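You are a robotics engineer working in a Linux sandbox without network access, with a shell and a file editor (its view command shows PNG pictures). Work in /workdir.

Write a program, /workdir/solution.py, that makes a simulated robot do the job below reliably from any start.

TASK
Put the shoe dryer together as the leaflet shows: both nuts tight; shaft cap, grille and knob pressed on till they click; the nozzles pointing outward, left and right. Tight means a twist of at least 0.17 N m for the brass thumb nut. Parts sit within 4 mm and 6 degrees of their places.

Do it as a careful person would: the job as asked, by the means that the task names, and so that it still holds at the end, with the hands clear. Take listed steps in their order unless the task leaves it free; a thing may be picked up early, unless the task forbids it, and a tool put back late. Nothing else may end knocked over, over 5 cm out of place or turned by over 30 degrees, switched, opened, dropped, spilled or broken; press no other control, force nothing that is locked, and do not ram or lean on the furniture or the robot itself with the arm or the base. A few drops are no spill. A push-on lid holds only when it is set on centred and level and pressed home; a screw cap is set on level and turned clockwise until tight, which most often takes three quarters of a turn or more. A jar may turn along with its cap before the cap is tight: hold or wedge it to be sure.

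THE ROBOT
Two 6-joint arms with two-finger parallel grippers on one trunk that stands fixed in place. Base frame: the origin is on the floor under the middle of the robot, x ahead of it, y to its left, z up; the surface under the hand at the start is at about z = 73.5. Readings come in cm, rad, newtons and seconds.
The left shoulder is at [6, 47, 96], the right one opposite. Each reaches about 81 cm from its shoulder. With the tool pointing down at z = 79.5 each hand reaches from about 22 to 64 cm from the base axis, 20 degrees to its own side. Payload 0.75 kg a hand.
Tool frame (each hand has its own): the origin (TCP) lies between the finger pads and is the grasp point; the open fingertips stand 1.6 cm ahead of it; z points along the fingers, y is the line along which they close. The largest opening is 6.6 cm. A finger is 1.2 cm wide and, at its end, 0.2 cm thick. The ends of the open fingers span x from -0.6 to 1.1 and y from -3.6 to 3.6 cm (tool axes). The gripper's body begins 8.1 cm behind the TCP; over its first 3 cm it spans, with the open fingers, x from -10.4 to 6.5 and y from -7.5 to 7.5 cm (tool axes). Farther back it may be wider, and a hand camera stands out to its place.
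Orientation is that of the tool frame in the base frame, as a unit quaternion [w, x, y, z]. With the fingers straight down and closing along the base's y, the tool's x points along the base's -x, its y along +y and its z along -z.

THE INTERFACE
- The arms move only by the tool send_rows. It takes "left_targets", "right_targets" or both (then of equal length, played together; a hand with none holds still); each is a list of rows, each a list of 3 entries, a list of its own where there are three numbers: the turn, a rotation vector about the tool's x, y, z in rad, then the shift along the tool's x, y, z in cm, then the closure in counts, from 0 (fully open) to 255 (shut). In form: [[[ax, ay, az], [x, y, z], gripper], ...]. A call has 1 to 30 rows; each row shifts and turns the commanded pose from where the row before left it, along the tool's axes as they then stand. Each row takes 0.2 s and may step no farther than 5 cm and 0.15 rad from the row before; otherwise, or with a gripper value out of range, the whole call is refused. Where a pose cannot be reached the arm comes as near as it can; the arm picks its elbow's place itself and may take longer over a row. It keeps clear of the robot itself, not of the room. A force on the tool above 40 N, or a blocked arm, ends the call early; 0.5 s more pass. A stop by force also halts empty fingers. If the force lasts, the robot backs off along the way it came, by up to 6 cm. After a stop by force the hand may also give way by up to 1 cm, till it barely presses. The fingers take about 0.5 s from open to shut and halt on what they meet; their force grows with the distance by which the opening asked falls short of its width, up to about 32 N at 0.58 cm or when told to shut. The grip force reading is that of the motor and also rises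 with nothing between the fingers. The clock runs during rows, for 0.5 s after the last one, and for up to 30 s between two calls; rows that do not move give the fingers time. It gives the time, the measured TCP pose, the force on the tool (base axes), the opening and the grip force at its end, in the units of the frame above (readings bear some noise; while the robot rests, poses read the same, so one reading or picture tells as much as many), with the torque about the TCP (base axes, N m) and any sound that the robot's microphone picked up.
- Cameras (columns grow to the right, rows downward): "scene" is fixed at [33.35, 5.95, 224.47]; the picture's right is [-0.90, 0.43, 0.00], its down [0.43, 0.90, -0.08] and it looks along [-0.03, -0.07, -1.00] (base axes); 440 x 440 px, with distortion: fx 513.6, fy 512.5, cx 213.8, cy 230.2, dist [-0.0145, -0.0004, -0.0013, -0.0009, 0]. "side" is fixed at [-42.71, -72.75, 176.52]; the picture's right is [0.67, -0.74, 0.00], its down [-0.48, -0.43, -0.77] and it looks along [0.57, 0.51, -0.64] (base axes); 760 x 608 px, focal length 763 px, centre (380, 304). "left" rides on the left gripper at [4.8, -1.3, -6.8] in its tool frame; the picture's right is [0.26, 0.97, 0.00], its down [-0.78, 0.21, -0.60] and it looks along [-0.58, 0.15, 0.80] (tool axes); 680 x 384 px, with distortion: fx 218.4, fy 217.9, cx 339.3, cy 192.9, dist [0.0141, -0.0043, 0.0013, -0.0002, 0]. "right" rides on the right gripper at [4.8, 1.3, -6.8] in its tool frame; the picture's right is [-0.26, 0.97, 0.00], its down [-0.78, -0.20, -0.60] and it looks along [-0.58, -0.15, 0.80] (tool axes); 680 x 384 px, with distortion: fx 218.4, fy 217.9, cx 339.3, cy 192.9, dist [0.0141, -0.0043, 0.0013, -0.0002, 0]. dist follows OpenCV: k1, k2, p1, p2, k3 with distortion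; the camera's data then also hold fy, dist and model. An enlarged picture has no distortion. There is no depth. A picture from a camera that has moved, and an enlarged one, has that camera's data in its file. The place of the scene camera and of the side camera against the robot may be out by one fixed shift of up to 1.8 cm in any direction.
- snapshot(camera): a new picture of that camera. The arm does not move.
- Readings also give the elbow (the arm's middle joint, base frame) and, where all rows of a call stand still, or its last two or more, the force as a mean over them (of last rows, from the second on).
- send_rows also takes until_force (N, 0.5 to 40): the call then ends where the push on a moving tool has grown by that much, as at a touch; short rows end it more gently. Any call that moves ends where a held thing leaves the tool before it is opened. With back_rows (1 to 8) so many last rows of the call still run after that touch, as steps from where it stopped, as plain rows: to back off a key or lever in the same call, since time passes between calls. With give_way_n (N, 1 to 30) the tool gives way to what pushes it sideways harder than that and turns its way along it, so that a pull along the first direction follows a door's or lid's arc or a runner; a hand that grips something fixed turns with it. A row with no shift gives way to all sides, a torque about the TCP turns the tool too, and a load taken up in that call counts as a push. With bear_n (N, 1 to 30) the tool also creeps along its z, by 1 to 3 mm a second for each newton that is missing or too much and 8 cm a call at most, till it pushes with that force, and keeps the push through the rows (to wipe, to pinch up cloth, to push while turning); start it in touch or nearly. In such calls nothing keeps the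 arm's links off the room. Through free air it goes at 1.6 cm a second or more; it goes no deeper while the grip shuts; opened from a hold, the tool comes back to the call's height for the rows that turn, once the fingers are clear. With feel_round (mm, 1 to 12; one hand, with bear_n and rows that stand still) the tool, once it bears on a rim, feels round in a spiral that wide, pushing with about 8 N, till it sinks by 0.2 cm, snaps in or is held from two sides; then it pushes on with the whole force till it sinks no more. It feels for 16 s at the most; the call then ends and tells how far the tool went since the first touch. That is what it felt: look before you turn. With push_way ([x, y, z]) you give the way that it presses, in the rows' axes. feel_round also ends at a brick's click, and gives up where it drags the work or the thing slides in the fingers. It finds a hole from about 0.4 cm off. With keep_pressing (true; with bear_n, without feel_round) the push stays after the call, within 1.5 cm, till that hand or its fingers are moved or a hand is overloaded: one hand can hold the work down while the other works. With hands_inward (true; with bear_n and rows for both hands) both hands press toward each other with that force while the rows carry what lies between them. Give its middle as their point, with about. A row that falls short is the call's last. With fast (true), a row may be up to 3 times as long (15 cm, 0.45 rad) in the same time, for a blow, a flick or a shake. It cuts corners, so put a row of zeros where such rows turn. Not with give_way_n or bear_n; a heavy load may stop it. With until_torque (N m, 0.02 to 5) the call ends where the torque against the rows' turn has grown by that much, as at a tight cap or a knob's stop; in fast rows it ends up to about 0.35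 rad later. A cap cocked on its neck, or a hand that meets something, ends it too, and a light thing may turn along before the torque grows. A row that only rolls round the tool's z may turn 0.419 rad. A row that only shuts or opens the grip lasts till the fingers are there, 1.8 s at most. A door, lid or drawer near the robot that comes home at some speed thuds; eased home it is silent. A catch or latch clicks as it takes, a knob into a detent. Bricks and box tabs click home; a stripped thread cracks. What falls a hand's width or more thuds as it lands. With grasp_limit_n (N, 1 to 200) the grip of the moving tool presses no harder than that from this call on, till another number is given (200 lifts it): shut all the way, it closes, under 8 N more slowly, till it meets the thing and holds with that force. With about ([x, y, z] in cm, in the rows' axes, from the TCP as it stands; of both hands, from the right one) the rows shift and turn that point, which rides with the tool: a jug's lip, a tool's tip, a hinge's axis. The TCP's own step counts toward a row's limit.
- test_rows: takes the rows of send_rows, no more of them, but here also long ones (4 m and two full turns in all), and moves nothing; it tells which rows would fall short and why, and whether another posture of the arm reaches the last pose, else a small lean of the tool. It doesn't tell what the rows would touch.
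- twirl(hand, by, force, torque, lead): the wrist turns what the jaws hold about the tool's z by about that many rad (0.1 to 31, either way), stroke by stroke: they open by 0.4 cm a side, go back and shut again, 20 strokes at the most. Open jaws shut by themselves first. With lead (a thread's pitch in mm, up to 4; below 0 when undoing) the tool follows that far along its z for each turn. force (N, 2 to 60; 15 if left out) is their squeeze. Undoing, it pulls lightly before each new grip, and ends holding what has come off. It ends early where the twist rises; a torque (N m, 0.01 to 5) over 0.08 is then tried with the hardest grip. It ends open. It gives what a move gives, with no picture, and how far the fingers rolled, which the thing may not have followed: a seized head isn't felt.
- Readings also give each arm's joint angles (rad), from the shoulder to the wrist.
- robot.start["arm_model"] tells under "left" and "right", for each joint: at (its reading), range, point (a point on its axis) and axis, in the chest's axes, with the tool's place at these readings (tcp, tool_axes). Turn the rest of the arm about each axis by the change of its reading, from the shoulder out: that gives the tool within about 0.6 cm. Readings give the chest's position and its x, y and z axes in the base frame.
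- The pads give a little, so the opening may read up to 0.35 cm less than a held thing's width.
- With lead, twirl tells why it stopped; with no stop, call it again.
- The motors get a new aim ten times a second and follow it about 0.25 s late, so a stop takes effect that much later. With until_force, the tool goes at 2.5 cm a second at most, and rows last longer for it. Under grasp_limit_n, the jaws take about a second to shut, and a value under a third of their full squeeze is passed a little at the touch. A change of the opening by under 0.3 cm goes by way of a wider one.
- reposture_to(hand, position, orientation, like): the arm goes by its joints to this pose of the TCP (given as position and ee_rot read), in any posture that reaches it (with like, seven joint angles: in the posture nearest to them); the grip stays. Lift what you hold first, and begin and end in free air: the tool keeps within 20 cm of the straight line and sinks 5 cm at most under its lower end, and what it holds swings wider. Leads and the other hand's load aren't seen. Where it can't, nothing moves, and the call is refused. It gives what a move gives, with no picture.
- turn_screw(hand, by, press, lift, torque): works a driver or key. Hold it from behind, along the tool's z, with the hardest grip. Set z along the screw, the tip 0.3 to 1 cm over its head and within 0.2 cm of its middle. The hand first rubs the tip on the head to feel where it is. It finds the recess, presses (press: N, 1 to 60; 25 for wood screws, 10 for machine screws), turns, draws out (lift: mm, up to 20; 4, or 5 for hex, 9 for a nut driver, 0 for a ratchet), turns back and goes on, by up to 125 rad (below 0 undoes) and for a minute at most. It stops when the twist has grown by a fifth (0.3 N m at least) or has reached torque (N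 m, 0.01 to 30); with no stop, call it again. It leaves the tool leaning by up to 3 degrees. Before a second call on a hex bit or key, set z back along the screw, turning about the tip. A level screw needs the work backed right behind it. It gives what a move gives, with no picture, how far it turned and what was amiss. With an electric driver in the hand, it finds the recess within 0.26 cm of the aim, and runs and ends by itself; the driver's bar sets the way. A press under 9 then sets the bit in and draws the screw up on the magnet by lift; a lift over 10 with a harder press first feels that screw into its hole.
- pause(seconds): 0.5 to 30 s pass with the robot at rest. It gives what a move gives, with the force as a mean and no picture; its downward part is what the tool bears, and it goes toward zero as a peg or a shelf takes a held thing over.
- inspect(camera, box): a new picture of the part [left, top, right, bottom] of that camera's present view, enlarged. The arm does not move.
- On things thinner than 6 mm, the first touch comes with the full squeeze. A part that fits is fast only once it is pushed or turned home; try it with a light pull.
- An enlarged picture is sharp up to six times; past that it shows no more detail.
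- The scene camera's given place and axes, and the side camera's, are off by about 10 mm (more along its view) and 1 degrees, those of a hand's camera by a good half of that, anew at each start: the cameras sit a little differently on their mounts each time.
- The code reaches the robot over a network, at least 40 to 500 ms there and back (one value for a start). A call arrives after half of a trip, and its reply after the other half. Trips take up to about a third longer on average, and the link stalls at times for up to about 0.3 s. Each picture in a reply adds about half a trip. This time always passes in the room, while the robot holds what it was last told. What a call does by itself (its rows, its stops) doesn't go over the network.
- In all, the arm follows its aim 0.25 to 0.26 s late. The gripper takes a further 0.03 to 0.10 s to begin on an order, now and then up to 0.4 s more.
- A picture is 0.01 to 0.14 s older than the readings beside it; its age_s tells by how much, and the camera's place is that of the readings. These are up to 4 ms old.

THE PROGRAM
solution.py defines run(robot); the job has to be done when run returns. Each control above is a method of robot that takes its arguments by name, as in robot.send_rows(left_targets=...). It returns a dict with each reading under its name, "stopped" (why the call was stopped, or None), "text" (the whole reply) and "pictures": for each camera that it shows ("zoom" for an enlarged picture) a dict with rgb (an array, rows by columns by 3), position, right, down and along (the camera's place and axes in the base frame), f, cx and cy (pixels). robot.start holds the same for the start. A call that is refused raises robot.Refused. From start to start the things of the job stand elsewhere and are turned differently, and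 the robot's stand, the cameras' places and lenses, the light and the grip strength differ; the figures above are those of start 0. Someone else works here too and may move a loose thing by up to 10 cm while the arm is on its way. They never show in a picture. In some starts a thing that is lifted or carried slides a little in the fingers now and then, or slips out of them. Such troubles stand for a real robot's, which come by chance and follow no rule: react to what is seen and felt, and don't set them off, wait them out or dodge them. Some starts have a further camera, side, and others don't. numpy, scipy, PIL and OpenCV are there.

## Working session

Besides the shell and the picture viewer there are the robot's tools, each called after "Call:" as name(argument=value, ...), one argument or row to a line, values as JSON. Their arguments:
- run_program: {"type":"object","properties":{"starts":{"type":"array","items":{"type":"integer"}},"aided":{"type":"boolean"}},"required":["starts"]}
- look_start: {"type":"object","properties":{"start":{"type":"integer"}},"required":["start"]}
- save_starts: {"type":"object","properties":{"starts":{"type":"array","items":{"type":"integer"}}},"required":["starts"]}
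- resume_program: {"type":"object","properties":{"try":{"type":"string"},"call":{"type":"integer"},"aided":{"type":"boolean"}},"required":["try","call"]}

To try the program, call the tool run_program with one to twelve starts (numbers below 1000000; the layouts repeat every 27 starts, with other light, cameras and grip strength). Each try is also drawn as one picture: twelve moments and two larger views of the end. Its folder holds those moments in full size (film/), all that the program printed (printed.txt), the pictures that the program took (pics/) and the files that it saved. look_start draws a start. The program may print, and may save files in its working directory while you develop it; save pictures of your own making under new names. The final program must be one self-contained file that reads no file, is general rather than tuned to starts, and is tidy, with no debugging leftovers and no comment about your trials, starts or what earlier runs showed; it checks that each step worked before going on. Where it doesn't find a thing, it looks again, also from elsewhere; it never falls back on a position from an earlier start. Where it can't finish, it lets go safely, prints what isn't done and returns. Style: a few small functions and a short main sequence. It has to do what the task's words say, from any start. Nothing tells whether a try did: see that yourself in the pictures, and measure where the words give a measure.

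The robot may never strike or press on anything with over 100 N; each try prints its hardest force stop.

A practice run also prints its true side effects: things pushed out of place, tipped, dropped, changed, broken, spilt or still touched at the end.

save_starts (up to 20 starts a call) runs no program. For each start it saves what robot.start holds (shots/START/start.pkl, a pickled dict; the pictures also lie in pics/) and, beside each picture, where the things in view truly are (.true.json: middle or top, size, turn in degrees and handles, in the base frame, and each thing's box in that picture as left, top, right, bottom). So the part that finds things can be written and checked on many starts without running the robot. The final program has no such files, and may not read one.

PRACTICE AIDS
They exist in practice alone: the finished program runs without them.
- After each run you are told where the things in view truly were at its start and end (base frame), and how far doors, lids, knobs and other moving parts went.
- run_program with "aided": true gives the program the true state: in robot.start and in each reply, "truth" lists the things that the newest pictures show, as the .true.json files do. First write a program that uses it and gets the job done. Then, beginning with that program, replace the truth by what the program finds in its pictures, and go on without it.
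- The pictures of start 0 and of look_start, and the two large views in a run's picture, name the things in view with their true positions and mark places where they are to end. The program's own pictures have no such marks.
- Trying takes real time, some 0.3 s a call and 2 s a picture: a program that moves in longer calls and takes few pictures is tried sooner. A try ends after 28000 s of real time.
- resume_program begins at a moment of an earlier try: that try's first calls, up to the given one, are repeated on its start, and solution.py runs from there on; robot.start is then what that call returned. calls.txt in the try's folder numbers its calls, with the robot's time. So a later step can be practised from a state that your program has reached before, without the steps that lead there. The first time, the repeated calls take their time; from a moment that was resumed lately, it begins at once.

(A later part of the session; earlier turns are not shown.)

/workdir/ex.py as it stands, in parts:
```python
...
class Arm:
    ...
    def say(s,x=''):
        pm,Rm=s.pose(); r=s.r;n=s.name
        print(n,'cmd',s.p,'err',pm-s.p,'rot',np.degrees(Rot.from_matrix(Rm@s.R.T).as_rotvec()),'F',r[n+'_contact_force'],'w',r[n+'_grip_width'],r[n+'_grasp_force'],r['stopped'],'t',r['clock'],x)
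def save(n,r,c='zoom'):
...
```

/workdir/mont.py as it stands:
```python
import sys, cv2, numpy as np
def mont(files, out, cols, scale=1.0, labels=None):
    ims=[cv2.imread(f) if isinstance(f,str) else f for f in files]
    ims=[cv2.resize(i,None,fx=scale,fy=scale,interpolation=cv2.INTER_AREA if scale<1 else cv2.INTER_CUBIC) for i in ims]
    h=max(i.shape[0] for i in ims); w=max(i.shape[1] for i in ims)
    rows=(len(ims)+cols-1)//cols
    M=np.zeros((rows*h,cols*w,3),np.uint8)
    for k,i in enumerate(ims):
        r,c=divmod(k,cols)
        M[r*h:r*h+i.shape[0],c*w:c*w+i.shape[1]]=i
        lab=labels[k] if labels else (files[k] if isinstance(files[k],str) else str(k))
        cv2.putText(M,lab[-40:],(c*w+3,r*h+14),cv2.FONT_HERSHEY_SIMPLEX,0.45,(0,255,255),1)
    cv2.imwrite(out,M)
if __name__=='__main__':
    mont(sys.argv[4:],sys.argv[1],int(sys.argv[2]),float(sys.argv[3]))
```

View /workdir/v/a.png

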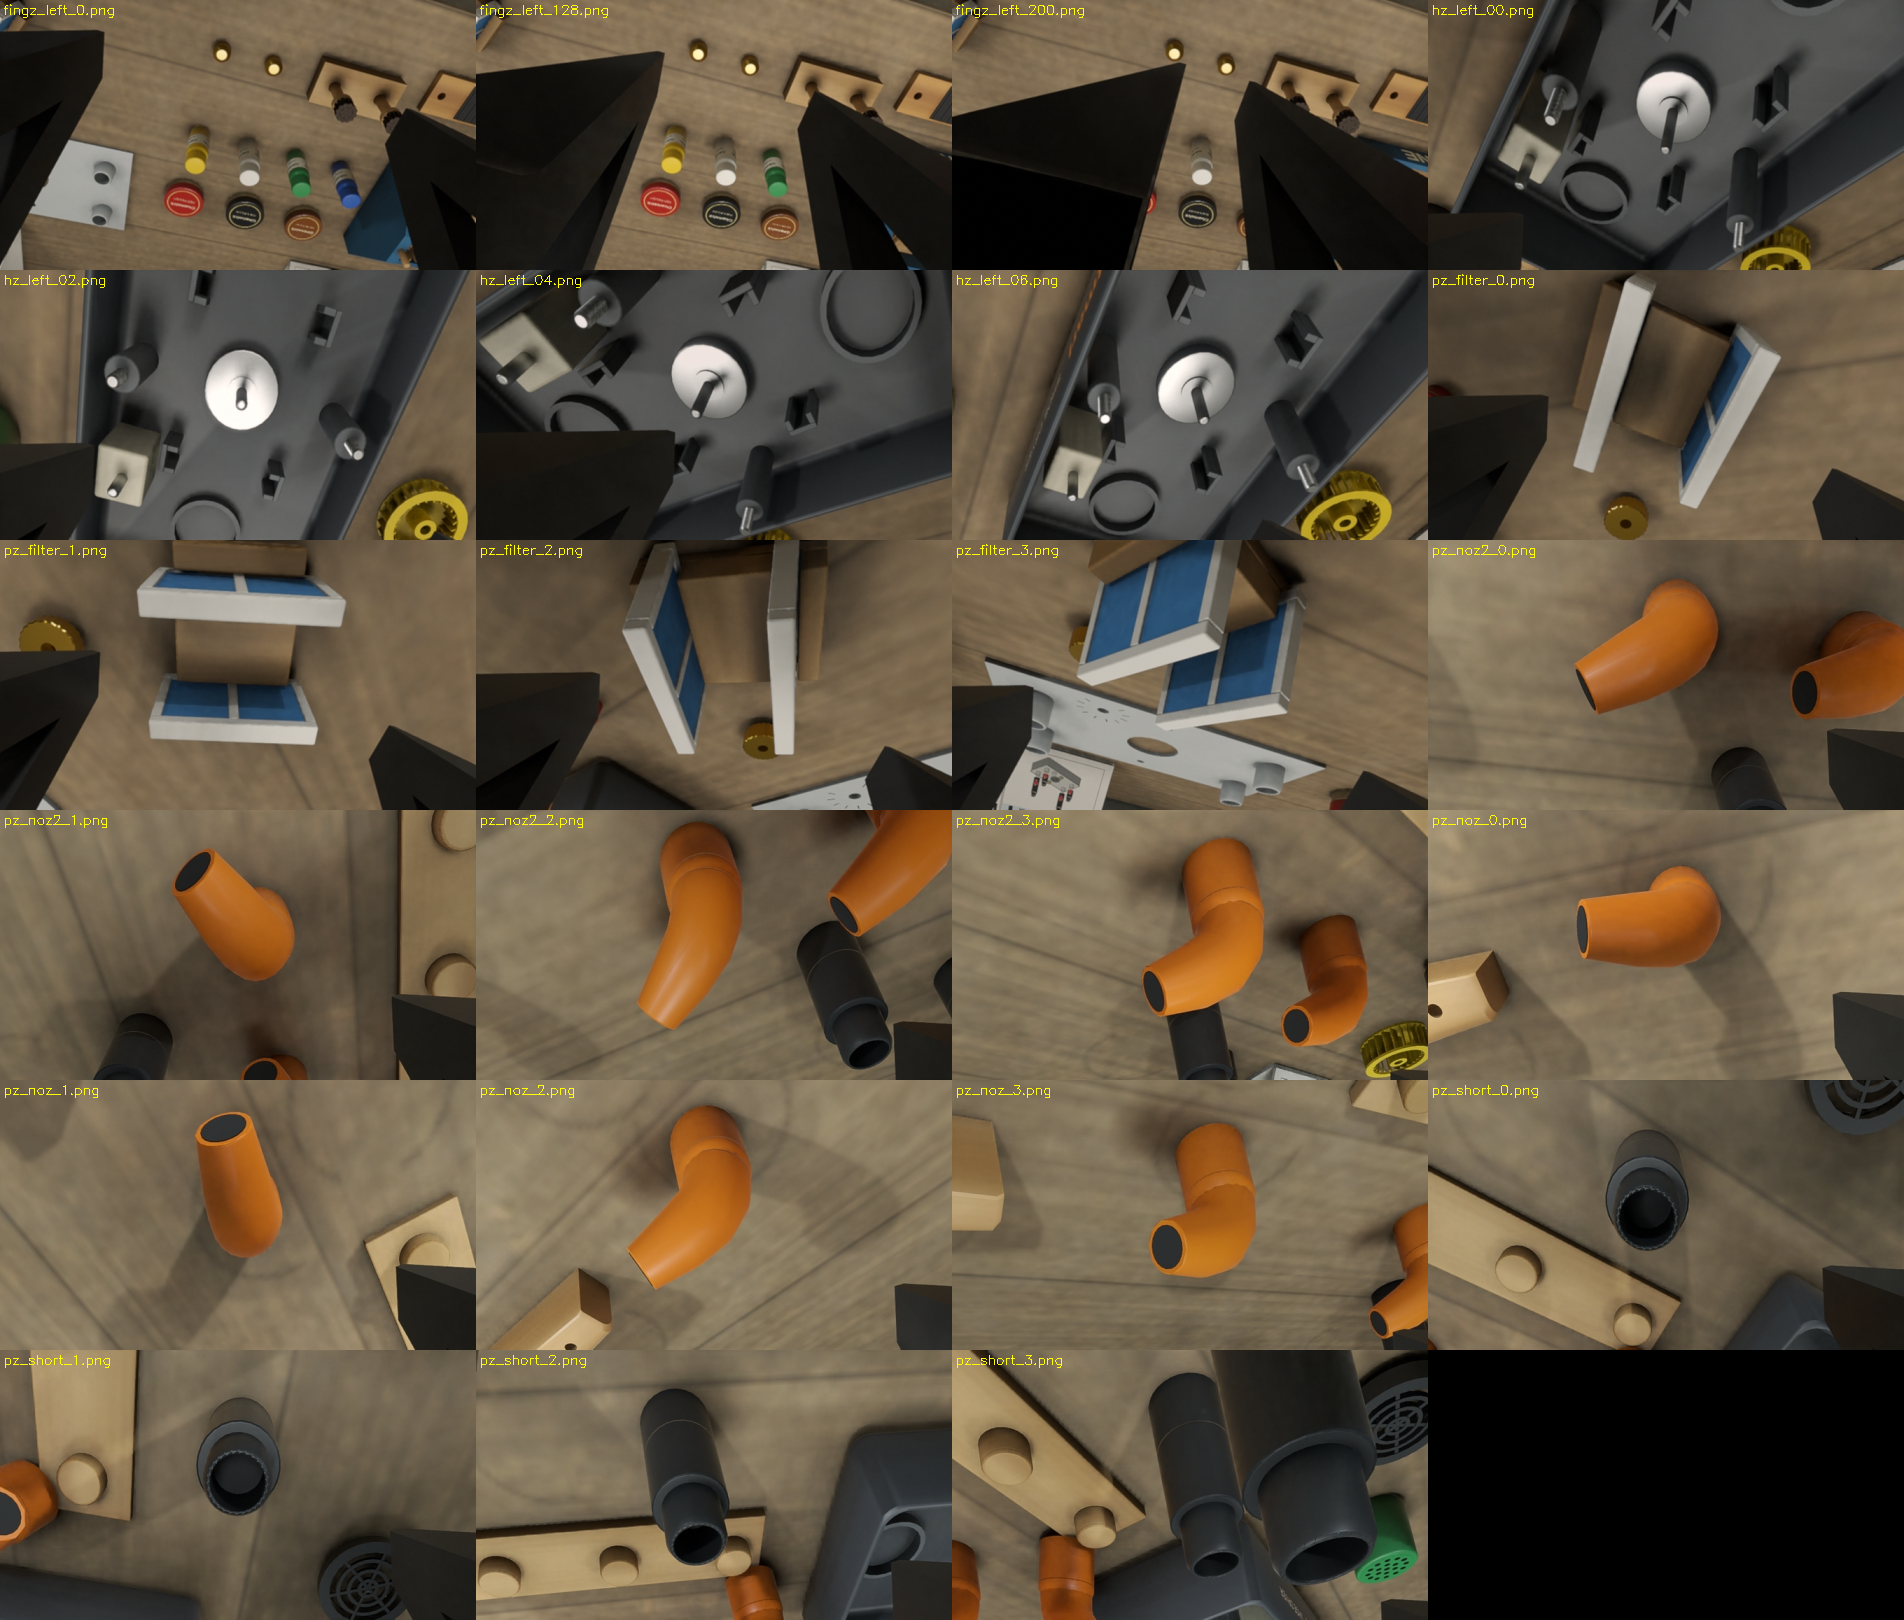

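```bash
mkdir -p /workdir/src; cd /workdir
cat > src/a_geom.py <<'EOF'
import itertools
import math

import cv2
import numpy as np
from scipy.spatial import ConvexHull
from scipy.spatial.transform import Rotation

TABLE = 73.5
UP = np.array([0.0, 0.0, 1.0])
DEG = math.pi / 180
inv = np.linalg.inv
norm = np.linalg.norm


# ---------------------------------------------------------------- poses

def pose(place=(0, 0, 0), axes=None):
    T = np.eye(4)
    T[:3, 3] = place
    if axes is not None:
        T[:3, :3] = axes
    return T


def turn(vector):
    return cv2.Rodrigues(np.array(vector, float))[0]


def turn_of(axes):
    return Rotation.from_matrix(axes).as_rotvec()


def flat(x, y, z, yaw=0.0):
    return pose((x, y, z), turn((0, 0, yaw)))


def yaw_of(T):
    return math.atan2(T[1, 0] - T[0, 1], T[0, 0] + T[1, 1])


def wrap(angle):
    return (angle + math.pi) % (2 * math.pi) - math.pi


def unit(v):
    return v / np.maximum(norm(v, axis=-1, keepdims=True), 1e-9)


def carry(T, points):
    return np.asarray(points, float) @ T[:3, :3].T + T[:3, 3]


def shifted(T, shift):
    return pose(T[:3, 3] + shift, T[:3, :3])


def nudged(T, step, pivot):
    """T shifted by step[:3] and turned by step[3:] about pivot."""
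    R = turn(step[3:])
    return pose(pivot + step[:3] + R @ (T[:3, 3] - pivot), R @ T[:3, :3])


def offset(T, start, point=(0, 0, 0)):
    """Shift of a body point and turn that lead from start to T."""
    return np.r_[carry(T, point) - carry(start, point), turn_of(T[:3, :3] @ start[:3, :3].T)]


def between(a, b):
    """The shortest turn from direction a to direction b."""
    axis = np.cross(a, b)
    return turn(unit(axis) * math.atan2(norm(axis), np.dot(a, b)))


def angle_between(a, b):
    return math.atan2(norm(np.cross(a, b)), np.dot(a, b))


# ---------------------------------------------------------------- shapes

class Hull:
    """A convex solid."""

    def __init__(self, corners, planes=None):
        if planes is None:
            hull = ConvexHull(corners)
            corners = hull.points[hull.vertices]
            planes = np.unique(hull.equations.round(5), axis=0)
        self.corners, self.planes = corners, planes
        self.middle = corners.mean(0)
        self.radius = norm(corners - self.middle, axis=1).max()

    def moved(self, T):
        normals = self.planes[:, :3] @ T[:3, :3].T
        return Hull(carry(T, self.corners), np.c_[normals, self.planes[:, 3] - normals @ T[:3, 3]])

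    def gap(self, points):
        return (points @ self.planes[:, :3].T + self.planes[:, 3]).max(-1)

    def hides(self, points, eye, skin=0.04):
        rays = eye - points
        along = np.clip(((self.middle - points) * rays).sum(1) / (rays * rays).sum(1), 0, 1)
        hidden = norm(points + along[:, None] * rays - self.middle, axis=1) < self.radius
        if hidden.any():
            height = points[hidden] @ self.planes[:, :3].T + self.planes[:, 3] + skin
            rate = rays[hidden] @ self.planes[:, :3].T
            cut = -height / np.where(abs(rate) < 1e-9, 1e-9, rate)
            enter = np.where(rate < 0, cut, 0).max(1)
            hidden[hidden] = np.maximum(enter, 0) < np.where(rate >= 0, cut, 1).min(1)
        return hidden


class Shape:
    """What a thing shows: sharp edges (point, tangent), round sections whose
    outline depends on the view (centre, axis, radius, taper) and solid hulls."""

    def __init__(self, edges=(), sections=(), hulls=()):
        self.edges = np.reshape(edges, (-1, 6))
        self.sections = np.reshape(sections, (-1, 8))
        self.hulls = list(hulls)

    def __add__(self, other):
        return Shape(np.r_[self.edges, other.edges], np.r_[self.sections, other.sections],
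                     self.hulls + other.hulls)

    def moved(self, T):
        def move(rows):
            return np.c_[carry(T, rows[:, :3]), rows[:, 3:6] @ T[:3, :3].T, rows[:, 6:]]
        return Shape(move(self.edges), move(self.sections), [h.moved(T) for h in self.hulls])

    def at(self, *places):
        return sum((self.moved(flat(*p)) for p in places), Shape())

    def corners(self):
        return np.concatenate([h.corners for h in self.hulls])

    def contours(self, eye):
        """Points and tangents of all edges and outlines, as seen from eye."""
        centre, axis, radius, taper = np.split(self.sections, [3, 6, 7], axis=1)
        rise = ((eye - centre) * axis).sum(1, keepdims=True)
        across = eye - centre - rise * axis
        cos = (radius + taper * rise) / np.maximum(norm(across, axis=1, keepdims=True), 1e-6)
        sin = np.sqrt(np.clip(1 - cos ** 2, 0, 1))
        rows = [self.edges]
        for side in (-1, 1):
            out = cos * unit(across) + side * sin * np.cross(axis, unit(across))
            point = centre + radius * out
            tangent = unit(np.cross(out - taper * axis, eye - point))
            rows.append(np.c_[point, tangent][abs(cos[:, 0]) < 0.97])
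        return np.concatenate(rows)


def circle(radius, z, count=None):
    a = np.linspace(0, 2 * math.pi, count or 16 + 12 * round(radius * 2), endpoint=False)
    return Shape(np.c_[radius * np.cos(a), radius * np.sin(a), z + 0 * a, -np.sin(a), np.cos(a), 0 * a])


def line(a, b, spacing=0.25):
    a, b = np.array(a, float), np.array(b, float)
    count = max(2, round(norm(b - a) / spacing))
    steps = (np.arange(count)[:, None] + 0.5) / count
    return Shape(np.c_[a + steps * (b - a), np.tile(unit(b - a), (count, 1))])


def rectangle(x, y, z, corner=0.0, spacing=0.25):
    """The level outline from -x to x and -y to y, its corners rounded."""
    shape = Shape()
    for s in (-1, 1):
        shape += line((corner - x, s * y, z), (x - corner, s * y, z), spacing)
        shape += line((s * x, corner - y, z), (s * x, y - corner, z), spacing)
    if corner:
        arcs = circle(corner, z, 20).edges
        arcs[:, :2] += np.sign(arcs[:, :2].round(3)) * (x - corner, y - corner)
        shape += Shape(arcs[(abs(arcs[:, 3:5]) > 0.01).all(1)])
    return shape


def solid(*spans):
    return Shape(hulls=[Hull(np.array(list(itertools.product(*spans)), float))])


def block(x, y, low, high, spacing=0.25):
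    shape = solid((-x, x), (-y, y), (low, high)) + rectangle(x, y, high, 0, spacing)
    for a, b in itertools.product((-x, x), (-y, y)):
        shape += line((a, b, low), (a, b, high), spacing)
    return shape


def cone(r0, z0, r1, z1, spacing=0.2):
    count = max(1, round((z1 - z0) / spacing))
    steps = (np.arange(count) + 0.5) / count
    sections = [(0, 0, z0 + s * (z1 - z0), 0, 0, 1, r0 + s * (r1 - r0), (r1 - r0) / (z1 - z0)) for s in steps]
    corners = np.r_[circle(r0, z0, 14).edges, circle(r1, z1, 14).edges][:, :3]
    return Shape(sections=sections, hulls=[Hull(corners)])


def rod(radius, low, high, spacing=0.2):
    return cone(radius, low, radius, high, spacing) + circle(radius, high)
EOF
cat > src/c_track.py <<'EOF'


# ---------------------------------------------------------------- fitting shapes to pictures

class View:
    """An undistorted picture, its camera's pose and the solids that block it."""

    def __init__(self, picture, camera, blockers=()):
        self.rgb = np.ascontiguousarray(picture["rgb"])
        self.f, self.centre = picture["f"], np.array([picture["cx"], picture["cy"]])
        self.size = np.array(self.rgb.shape[1::-1])
        self.camera, self.blockers = camera, list(blockers)
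        self.light = cv2.GaussianBlur(np.log(self.rgb.astype(np.float32) + 20), (0, 0), 0.9)
        gx, gy = (cv2.Sobel(self.light, -1, a, 1 - a, scale=1 / 8) for a in (1, 0))
        mean = np.full((1, 3), 1 / 3)
        self.tensor = cv2.merge([cv2.transform(g, mean) for g in (gx * gx, gx * gy, gy * gy)])
        self.faint = max(0.018, 3.0 * math.sqrt(np.median(self.tensor[::4, ::4, 0])))
        self.maps = {}

    def local(self, points):
        return (points - self.camera[:3, 3]) @ self.camera[:3, :3]

    def pixels(self, points):
        p = self.local(points)
        return self.centre + self.f * p[..., :2] / np.maximum(p[..., 2:], 0.1)

    def inside(self, points, margin=3):
        at = self.pixels(points)
        return ((at > margin) & (at < self.size - 1 - margin)).all(-1) & (self.local(points)[..., 2] > 1)

    def on_level(self, pixels, z):
        """Where the rays of these pixels meet the height z."""
        flat_rays = (np.asarray(pixels, float) - self.centre) / self.f
        rays = flat_rays @ self.camera[:3, :2].T + self.camera[:3, 2]
        return self.camera[:3, 3] + rays * (z - self.camera[2, 3]) / np.minimum(rays[..., 2:], -0.05)

    def free(self, points):
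        seen = self.inside(points)
        for hull in self.blockers:
            seen[seen] = ~hull.hides(points[seen], self.camera[:3, 3])
        return seen

    def visible(self, shape, T, most=900):
        """The contour samples of the shape at T (in its own frame) that this view shows."""
        eye = carry(inv(T), self.camera[:3, 3])
        rows = shape.contours(eye)
        rows = rows[self.inside(carry(T, rows[:, :3]))]
        for hull in shape.hulls:
            rows = rows[~hull.hides(rows[:, :3], eye)]
        rows = rows[self.free(carry(T, rows[:, :3]))]
        rows = rows[abs((unit(rows[:, :3] - eye) * rows[:, 3:]).sum(1)) < 0.985]
        return rows[np.linspace(0, len(rows) - 1, min(len(rows), most)).astype(int)]

    def project(self, rows, T):
        points = carry(T, rows[:, :3])
        at = self.pixels(points)
        along = unit(self.pixels(points + 0.01 * rows[:, 3:] @ T[:3, :3].T) - at)
        return points, at, np.c_[-along[:, 1], along[:, 0]]

    def sample(self, image, at):
        at = at.astype(np.float32)
        return cv2.remap(image, at[..., 0], at[..., 1], cv2.INTER_LINEAR)

    def contrast(self, tensor, nx, ny):
        """Edge contrast across the normal (nx, ny), less that along it."""
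        across = nx * nx * tensor[..., 0] + 2 * nx * ny * tensor[..., 1] + ny * ny * tensor[..., 2]
        along = tensor[..., 0] + tensor[..., 2] - across
        return np.sqrt(np.maximum(across - 3 * along, 0))

    def nearest_edges(self, at, normals, reach):
        """Per sample: the signed distance to the likeliest edge, and its strength."""
        steps = np.arange(-reach - 1, reach + 2)
        spots = at[:, None] + steps[:, None] * normals[:, None]
        along = 1.5 * np.c_[normals[:, 1], -normals[:, 0]][:, None]
        tensor = sum(self.sample(self.tensor, spots + k * along) for k in (-1, 0, 1)) / 3
        c = self.contrast(tensor, normals[:, :1], normals[:, 1:])
        left, mid, right = c[:, :-2], c[:, 1:-1], c[:, 2:]
        strength = mid ** 2 / (mid ** 2 + self.faint ** 2) * ((mid > left) & (mid >= right))
        best = np.arange(len(at)), (strength * np.exp(-(steps[1:-1] / (1.3 * reach)) ** 2)).argmax(1)
        fine = 0.5 * (left - right)[best] / np.minimum((left - 2 * mid + right)[best], -1e-9)
        return steps[1:-1][best[1]] + np.clip(fine, -0.5, 0.5), strength[best]

    def edge_maps(self, cell):
        """Coarse maps of edge strength for eight directions."""
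        if cell not in self.maps:
            maps = []
            for a in np.arange(8) * math.pi / 8:
                c = self.contrast(self.tensor, math.cos(a), math.sin(a))
                c = cv2.dilate(c * c / (c * c + 2 * self.faint ** 2), np.ones((cell + 1, cell + 1)))
                maps.append(cv2.GaussianBlur(c[cell // 2::cell, cell // 2::cell], (0, 0), 0.6))
            self.maps[cell] = np.array(maps)
        return self.maps[cell]

    def best_shifts(self, shape, T, reach, count):
        """Poses, shifted across the view by up to reach cm, whose edges match best."""
        rows = self.visible(shape, T, 260)
        if len(rows) < 12:
            return []
        points, at, normals = self.project(rows, T)
        scale = self.f / self.local(points)[:, 2].mean()
        cell = int(np.clip(math.sqrt(reach * scale) / 2, 2, 8))
        n = math.ceil(reach * scale / cell)
        maps = np.pad(self.edge_maps(cell), ((0, 0), (n, n + 1), (n, n + 1)))
        bins = np.round(np.arctan2(normals[:, 1], normals[:, 0]) * 8 / math.pi).astype(int) % 8
        score = sum(maps[b, v:v + 2 * n + 1, u:u + 2 * n + 1] for b, (u, v) in zip(bins, (at // cell).astype(int)))
        peaks = np.argwhere(score == cv2.dilate(score, np.ones((5, 5))))
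        peaks = sorted(peaks, key=lambda p: -score[tuple(p)])[:count]
        eye, middle = self.camera[:3, 3], points.mean(0)
        aims = [middle + self.camera[:3, :2] @ ((p[::-1] - n) * cell / scale) for p in peaks]
        return [pose(eye, between(middle - eye, aim - eye)) @ pose(-eye) @ T for aim in aims]


class Fit:
    """A fitted pose, the share of its edges that were found, and its uncertainty."""

    def __init__(self, T, score=0.0, count=0, spread=None):
        self.T, self.score, self.count = T, score, count
        self.spread = np.full(6, 9.0) if spread is None else spread


def doubt(shift, tilt, axes=np.eye(3)):
    """Information matrix for a pose known to shift (cm) and tilt (degrees) along axes."""
    sigma = np.r_[np.broadcast_to(shift, 3), np.broadcast_to(tilt, 3) * DEG]
    frame = np.kron(np.eye(2), axes)
    return frame @ np.diag(sigma ** -2.0) @ frame.T


def edge_equations(view, rows, T, pivot, reach):
    points, at, normals = view.project(rows, T)
    miss, strength = view.nearest_edges(at, normals, reach)
    p = view.local(points)
    pull = np.c_[normals, -(normals * p[:, :2]).sum(1) / p[:, 2]] * (view.f / p[:, 2:]) @ view.camera[:3, :3].T
    return np.c_[pull, np.cross(points - pivot, pull)], miss, strength, view.f / p[:, 2]


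def refine(shape, views, T, prior, information, reaches=(9, 6, 4, 3, 2, 2)):
    """Move T till the shape's edges lie on those of the views."""
    middle = shape.corners().mean(0)
    for k, reach in enumerate(reaches):
        if k % 2 == 0:
            seen = [(v, rows) for v in views for rows in [v.visible(shape, T)] if len(rows) > 5]
        if not seen:
            return Fit(T)
        pivot = carry(T, middle)
        parts = [edge_equations(v, rows, T, pivot, reach) for v, rows in seen]
        J, miss, strength, scale = (np.concatenate(p) for p in zip(*parts))
        noise = np.hypot(0.6, 0.012 * scale)
        drift, step = offset(T, prior, middle), np.zeros(6)
        for width in (0.6 * reach, 0.35 * reach, 0.2 * reach):
            weight = strength / (1 + ((miss - J @ step) / np.hypot(width, noise)) ** 2) ** 2
            weight *= 0.15 / (noise ** 2 + 0.01 * reach ** 2)
            H = J.T @ (J * weight[:, None]) + information
            step = np.linalg.solve(H, J.T @ (weight * miss) - information @ drift)
        T = nudged(T, step, pivot)
    score = np.mean(strength * np.exp(-0.5 * ((miss - J @ step) / (1.6 * noise)) ** 2))
    return Fit(T, score, len(miss), np.sqrt(np.diag(inv(H))))


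def locate(shape, views, prior, information, reach=0.0, tries=3):
    """The best fit within about reach cm of the prior pose."""
    starts = [prior] + (views[0].best_shifts(shape, prior, reach, tries) if reach else [])
    fits = [refine(shape, views, T, prior, information) for T in starts]
    most = max(f.count for f in fits)
    return max(fits, key=lambda f: f.score * min(1, f.count / (0.6 * most + 1)))
EOF
cat > dev.py <<'EOF'
import sys,pickle,glob,time,os
sys.path.insert(0,'/workdir')
from mont import mont
PAR={}
def P(n,v): return PAR.setdefault(n,v)
for f in sorted(glob.glob('/workdir/src/[a-c]_*.py')): exec(compile(open(f).read(),f,'exec'))
np.set_printoptions(precision=2,suppress=True,linewidth=200)
def quat(q): return Rotation.from_quat([q[1],q[2],q[3],q[0]]).as_matrix()
def campose(p):
    u,_,v=np.linalg.svd(np.c_[p['right'],p['down'],p['along']]); return pose(p['position'],u@v)
def load(f): return pickle.load(open(f,'rb'))
def overlay(view,shape,T,col=(0,255,0),im=None,gamma=0.7):
    if im is None: im=(255*(view.rgb[:,:,::-1]/255.)**gamma).astype('u1').copy()
    rows=view.visible(shape,T,3000)
    if len(rows):
        _,at,n=view.project(rows,T); d,s=view.nearest_edges(at,n,4)
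        for a,dd,ss in zip(at,d,s): cv2.circle(im,tuple(np.round(a*4).astype(int)),3,col if abs(dd)<1.5 and ss>.4 else (0,0,255),-1,cv2.LINE_AA,2)
    return im
EOF
cat > cal_models.py <<'EOF'
def m_housing():
    rim,fl=P('rim',6.2),P('floor',0.4)
    s=rectangle(13.5,7.5,P('rim_o',6.1),P('cr',1.0),0.4)+rectangle(13.5-P('wall',0.4),7.5-P('wall',0.4),rim,P('cr2',0.6),0.4)
    for k in(-1,1):
        s+=solid((-13,13),(k*7.1,k*7.5),(0,rim))+solid((k*13.1,k*13.5),(-7,7),(0,rim))
    s+=rectangle(P('bx',13.4),P('by',7.4),P('bz',0.2),1.0,0.6)+solid((-13,13),(-7,7),(0,fl))
    s+=(circle(P('ring_i',2.12),P('ring_z',1.2))+circle(P('ring_o',2.45),P('ring_z',1.2))).at((P('ring_x',9.3),0,0),(-P('ring_x',9.3),0,0))
    s+=rod(P('mot_r',2.1),fl,P('mot_z',1.4),0.4)+rod(P('sh_r',0.28),P('mot_z',1.4),P('sh_z',4.8))
    s+=(rod(P('post_r',0.8),fl,P('post_z',6.2),0.4)+rod(P('stud_r',0.27),P('post_z',6.2),P('stud_z',8.0))).at((0,P('post_y',5.6),0),(0,-P('post_y',5.6),0))
    s+=block(P('tb_a',1.55),P('tb_b',1.3),fl,P('tb_z',5.2),0.3).at((P('tb_x',5.2),P('tb_y',-5.2),0))+rod(P('ts_r',0.3),P('tb_z',5.2),P('ts_z',8.0)).at((P('ts_x',5.2),P('ts_y',-5.2),0))
    gx,go,gi,y0,y1,y2,gz=P('g_x',4.3),P('g_o',0.8),P('g_i',0.5),P('g_y0',2.8),P('g_y1',3.3),P('g_y2',3.6),P('g_z',2.6)
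    pts=[(-go,y0),(-go,y2),(go,y2),(go,y0),(gi,y0),(gi,y1),(-gi,y1),(-gi,y0),(-go,y0)]
    g=sum((line((*a,gz),(*b,gz)) for a,b in zip(pts,pts[1:])),Shape())
    s+=g.at((gx,0,0),(gx,0,0,math.pi),(-gx,0,0),(-gx,0,0,math.pi))
    return s
def fingers(width):
    h=[]
    for k in(-1,1):
        w=width/2
        h.append(Hull(np.array([(x,k*(w+y),z) for z,xs,ys in((1.8,(-.9,1.2),(-.15,.5)),(-5.0,(-3.3,3.3),(-.15,3.0)),(-8,(-3,3),(0,2.8))) for x in xs for y in ys])))
    return h
EOF
cat > t1.py <<'EOF'
from dev import *
exec(open('cal_models.py').read())
S=m_housing(); print(len(S.edges),len(S.hulls))
H=flat(44,6.5,73.5,-90*DEG); ims=[]
for f in sorted(glob.glob('runs/007_start2/h_*.pkl'))[::5]:
    p=load(f); r=p['r']; h=r['hand']; tool=pose(r[h+'_position'],quat(r[h+'_ee_rot']))
    t=time.time()
    v=View(p,campose(p),[x.moved(tool) for x in fingers(6.6)])
    F=locate(S,[v],H,doubt(2,5),4,3)
    print(f[-14:],'%.2f %d'%(F.score,F.count),offset(F.T,H)*[1,1,1,57,57,57],F.spread*[1,1,1,57,57,57],'%.2fs'%(time.time()-t),v.faint)
    ims.append(overlay(v,S,F.T))
mont(ims[:6],'v/a.png',2)
EOF
rm -f v/a.png; python3 t1.py
```

```text
1282 13
/h_left_00.pkl 0.55 900 [-0.16  0.48  0.27 -0.66 -1.18 -1.1 ] [0.02 0.03 0.04 0.22 0.27 0.16] 0.28s 0.018
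/h_left_05.pkl 0.60 900 [-0.76 -0.54  0.83 -0.93 -0.47 -1.07] [0.03 0.02 0.06 0.29 0.32 0.17] 0.27s 0.018
/h_left_10.pkl 0.60 799 [ 0.27  0.26  0.72 -0.57  0.36 -1.12] [0.02 0.01 0.04 0.2  0.25 0.11] 0.23s 0.019768374244728274
/h_left_15.pkl 0.64 900 [-0.76 -0.98  0.72 -1.03 -0.28 -0.9 ] [0.02 0.01 0.05 0.23 0.28 0.12] 0.26s 0.018449089919063886
/h_left_20.pkl 0.52 801 [-0.33 -1.44  0.34 -2.64  2.22 -0.93] [0.02 0.02 0.06 0.27 0.42 0.16] 0.22s 0.0196673934466699
h_right_03.pkl 0.57 559 [-1.01 -1.35  0.01 -2.17  2.37 -0.18] [0.02 0.03 0.05 0.27 0.39 0.17] 0.21s 0.018
h_right_08.pkl 0.53 900 [-0.44 -1.73  0.46 -3.27  1.5  -0.6 ] [0.02 0.02 0.05 0.21 0.32 0.13] 0.24s 0.020055819850105423
h_right_13.pkl 0.56 900 [-0.21 -1.12 -0.06 -1.25 -0.7   1.42] [0.02 0.04 0.05 0.18 0.29 0.16] 0.23s 0.018
h_right_18.pkl 0.61 605 [-0.63 -1.7  -0.16 -2.58  1.3   0.24] [0.03 0.05 0.08 0.3  0.41 0.21] 0.19s 0.018
```

View /workdir/v/a.png

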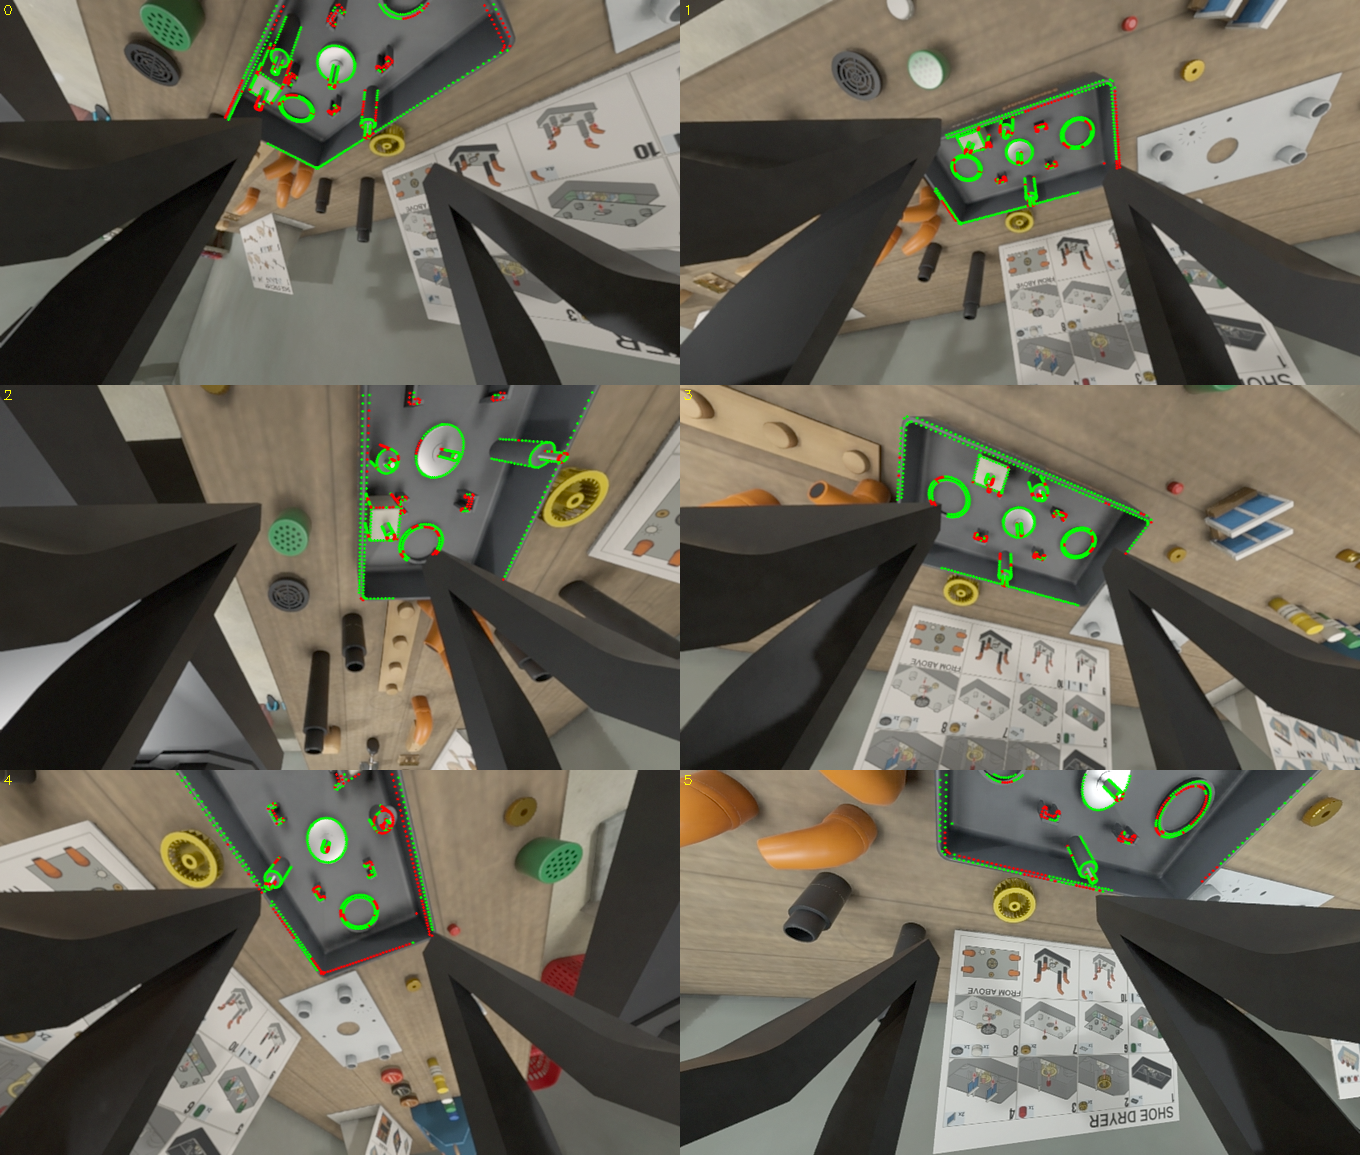

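```bash
cd /workdir; cat > calib.py <<'EOF'
from dev import *
from scipy.spatial import cKDTree
import scipy.sparse as sp
exec(open('cal_models.py').read())
def handview(f):
    p=load(f); r=p['r']; h=r['hand']; tool=pose(r[h+'_position'],quat(r[h+'_ee_rot']))
    return View(p,campose(p),[x.moved(tool) for x in fingers(r[h+'_grip_width'])])
def bundle(model,obs,reaches=(6,6,4,4,3,3,2,2),fixed=(),sig=0.3,info=None):
    """obs: list of [views,T]"""
    PAR0=None
    keys=set(PAR); S=model(); names=[n for n in getattr(model,'names',None) or [k for k in PAR if k not in keys] if n not in fixed]; model.names=names
    p0=np.array([PAR[n] for n in names]); m=len(names)
    for reach in reaches:
        S=model(); Sp=[]
        for n in names:
            PAR[n]+=1e-3; Sp.append(model()); PAR[n]-=1e-3
        A=np.eye(m)/sig**2; b=(p0-np.array([PAR[n] for n in names]))/sig**2; keep=[]
        for o in obs:
            views,T=o; mid=S.corners().mean(0); pivot=carry(T,mid); Js=[];Gs=[];ms=[];ws=[]
            for v in views:
                rows=v.visible(S,T,1500)
                if len(rows)<6: continue
                J,miss,st,sc=edge_equations(v,rows,T,pivot,reach); eye=carry(inv(T),v.camera[:3,3])
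                G=np.zeros((len(rows),m))
                for j,s2 in enumerate(Sp):
                    c=s2.contours(eye); d,i=cKDTree(c).query(rows); dd=(c[i,:3]-rows[:,:3])*(d<0.02)[:,None]
                    G[:,j]=((dd@T[:3,:3].T)*J[:,:3]).sum(1)/1e-3
                noise=np.hypot(0.6,0.012*sc)
                w=st/(1+(miss/np.hypot(0.4*reach,noise))**2)**2*0.15/noise**2
                Js.append(J);Gs.append(G);ms.append(miss);ws.append(w)
            if not Js: keep.append(None); continue
            J,G,miss,w=map(np.concatenate,(Js,Gs,ms,ws))
            H=J.T@(J*w[:,None])+(doubt(1,3) if info is None else info); B=J.T@(G*w[:,None]); g=J.T@(w*miss)
            A+=G.T@(G*w[:,None])-B.T@inv(H)@B; b+=G.T@(w*miss)-B.T@inv(H)@g; keep.append((H,B,g,pivot))
        d=np.linalg.solve(A,b)
        for n,x in zip(names,d): PAR[n]+=x
        for o,k in zip(obs,keep):
            if k: o[1]=nudged(o[1],np.linalg.solve(k[0],k[2]-k[1]@d),k[3])
    sd=np.sqrt(np.diag(inv(A)))
    print(' '.join('%s=%.3f(%.3f)'%(n,PAR[n],s) for n,s in zip(names,sd)))
EOF
cat > t2.py <<'EOF'
from calib import *
S=m_housing(); m_housing.names=list(PAR)
H=flat(44,6.5,73.5,-90*DEG); obs=[]
for f in sorted(glob.glob('runs/007_start2/hz_*.pkl')):
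    v=handview(f.replace('hz_','h_')); z=handview(f)
    F=locate(S,[v],H,doubt(2,5),4,3)
    if F.score>0.45: obs.append([[v,z],F.T])
for n in('sc_h',):
    p=load('runs/005_start2/%s.pkl'%n); v=View(p,campose(p)); F=locate(S,[v],H,doubt(2,2),3,3); p=load('runs/005_start2/sc_h1.pkl'); obs.append([[v,View(p,campose(p))],F.T])
print(len(obs))
bundle(m_housing,obs,(9,9,6,6,4,4,3,3,2,2,2))
S=m_housing(); ims=[]
for vs,T in obs[1:-1:5]: ims.append(overlay(vs[1],S,T))
print([round(refine(S,vs,T,T,doubt(1,3),(2,2)).score,2) for vs,T in obs])
mont(ims[:4],'v/a.png',2,1.2); pickle.dump(PAR,open('par_h.pkl','wb'))
EOF
rm -f v/a.png; time python3 t2.py
```

```text
23
rim=6.043(0.083) floor=0.400(0.300) rim_o=5.967(0.083) cr=1.074(0.059) wall=0.227(0.004) cr2=0.691(0.042) bx=13.615(0.026) by=7.495(0.009) bz=0.170(0.095) ring_i=2.232(0.004) ring_z=1.171(0.084) ring_o=2.352(0.003) ring_x=9.372(0.006) mot_r=2.063(0.002) mot_z=1.543(0.083) sh_r=0.290(0.002) sh_z=4.768(0.084) post_r=0.799(0.002) post_z=6.090(0.083) stud_r=0.214(0.003) stud_z=7.958(0.084) post_y=5.669(0.003) tb_a=1.503(0.005) tb_b=1.291(0.004) tb_z=5.187(0.084) tb_x=5.284(0.006) tb_y=-5.361(0.005) ts_r=0.297(0.003) ts_z=7.911(0.086) ts_x=5.261(0.007) ts_y=-5.260(0.005) g_x=4.313(0.004) g_o=0.669(0.005) g_i=0.656(0.005) g_y0=2.744(0.010) g_y1=3.484(0.006) g_y2=3.524(0.006) g_z=3.099(0.083)
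[np.float64(0.62), np.float64(0.64), np.float64(0.42), np.float64(0.64), np.float64(0.64), np.float64(0.65), np.float64(0.59), np.float64(0.65), np.float64(0.58), np.float64(0.64), np.float64(0.57), np.float64(0.67), np.float64(0.64), np.float64(0.64), np.float64(0.65), np.float64(0.62), np.float64(0.6), np.float64(0.54), np.float64(0.64), np.float64(0.66), np.float64(0.68), np.float64(0.68), np.float64(0.69)]
real	0m54.455s
user	1m16.239s
sys	0m2.417s
```

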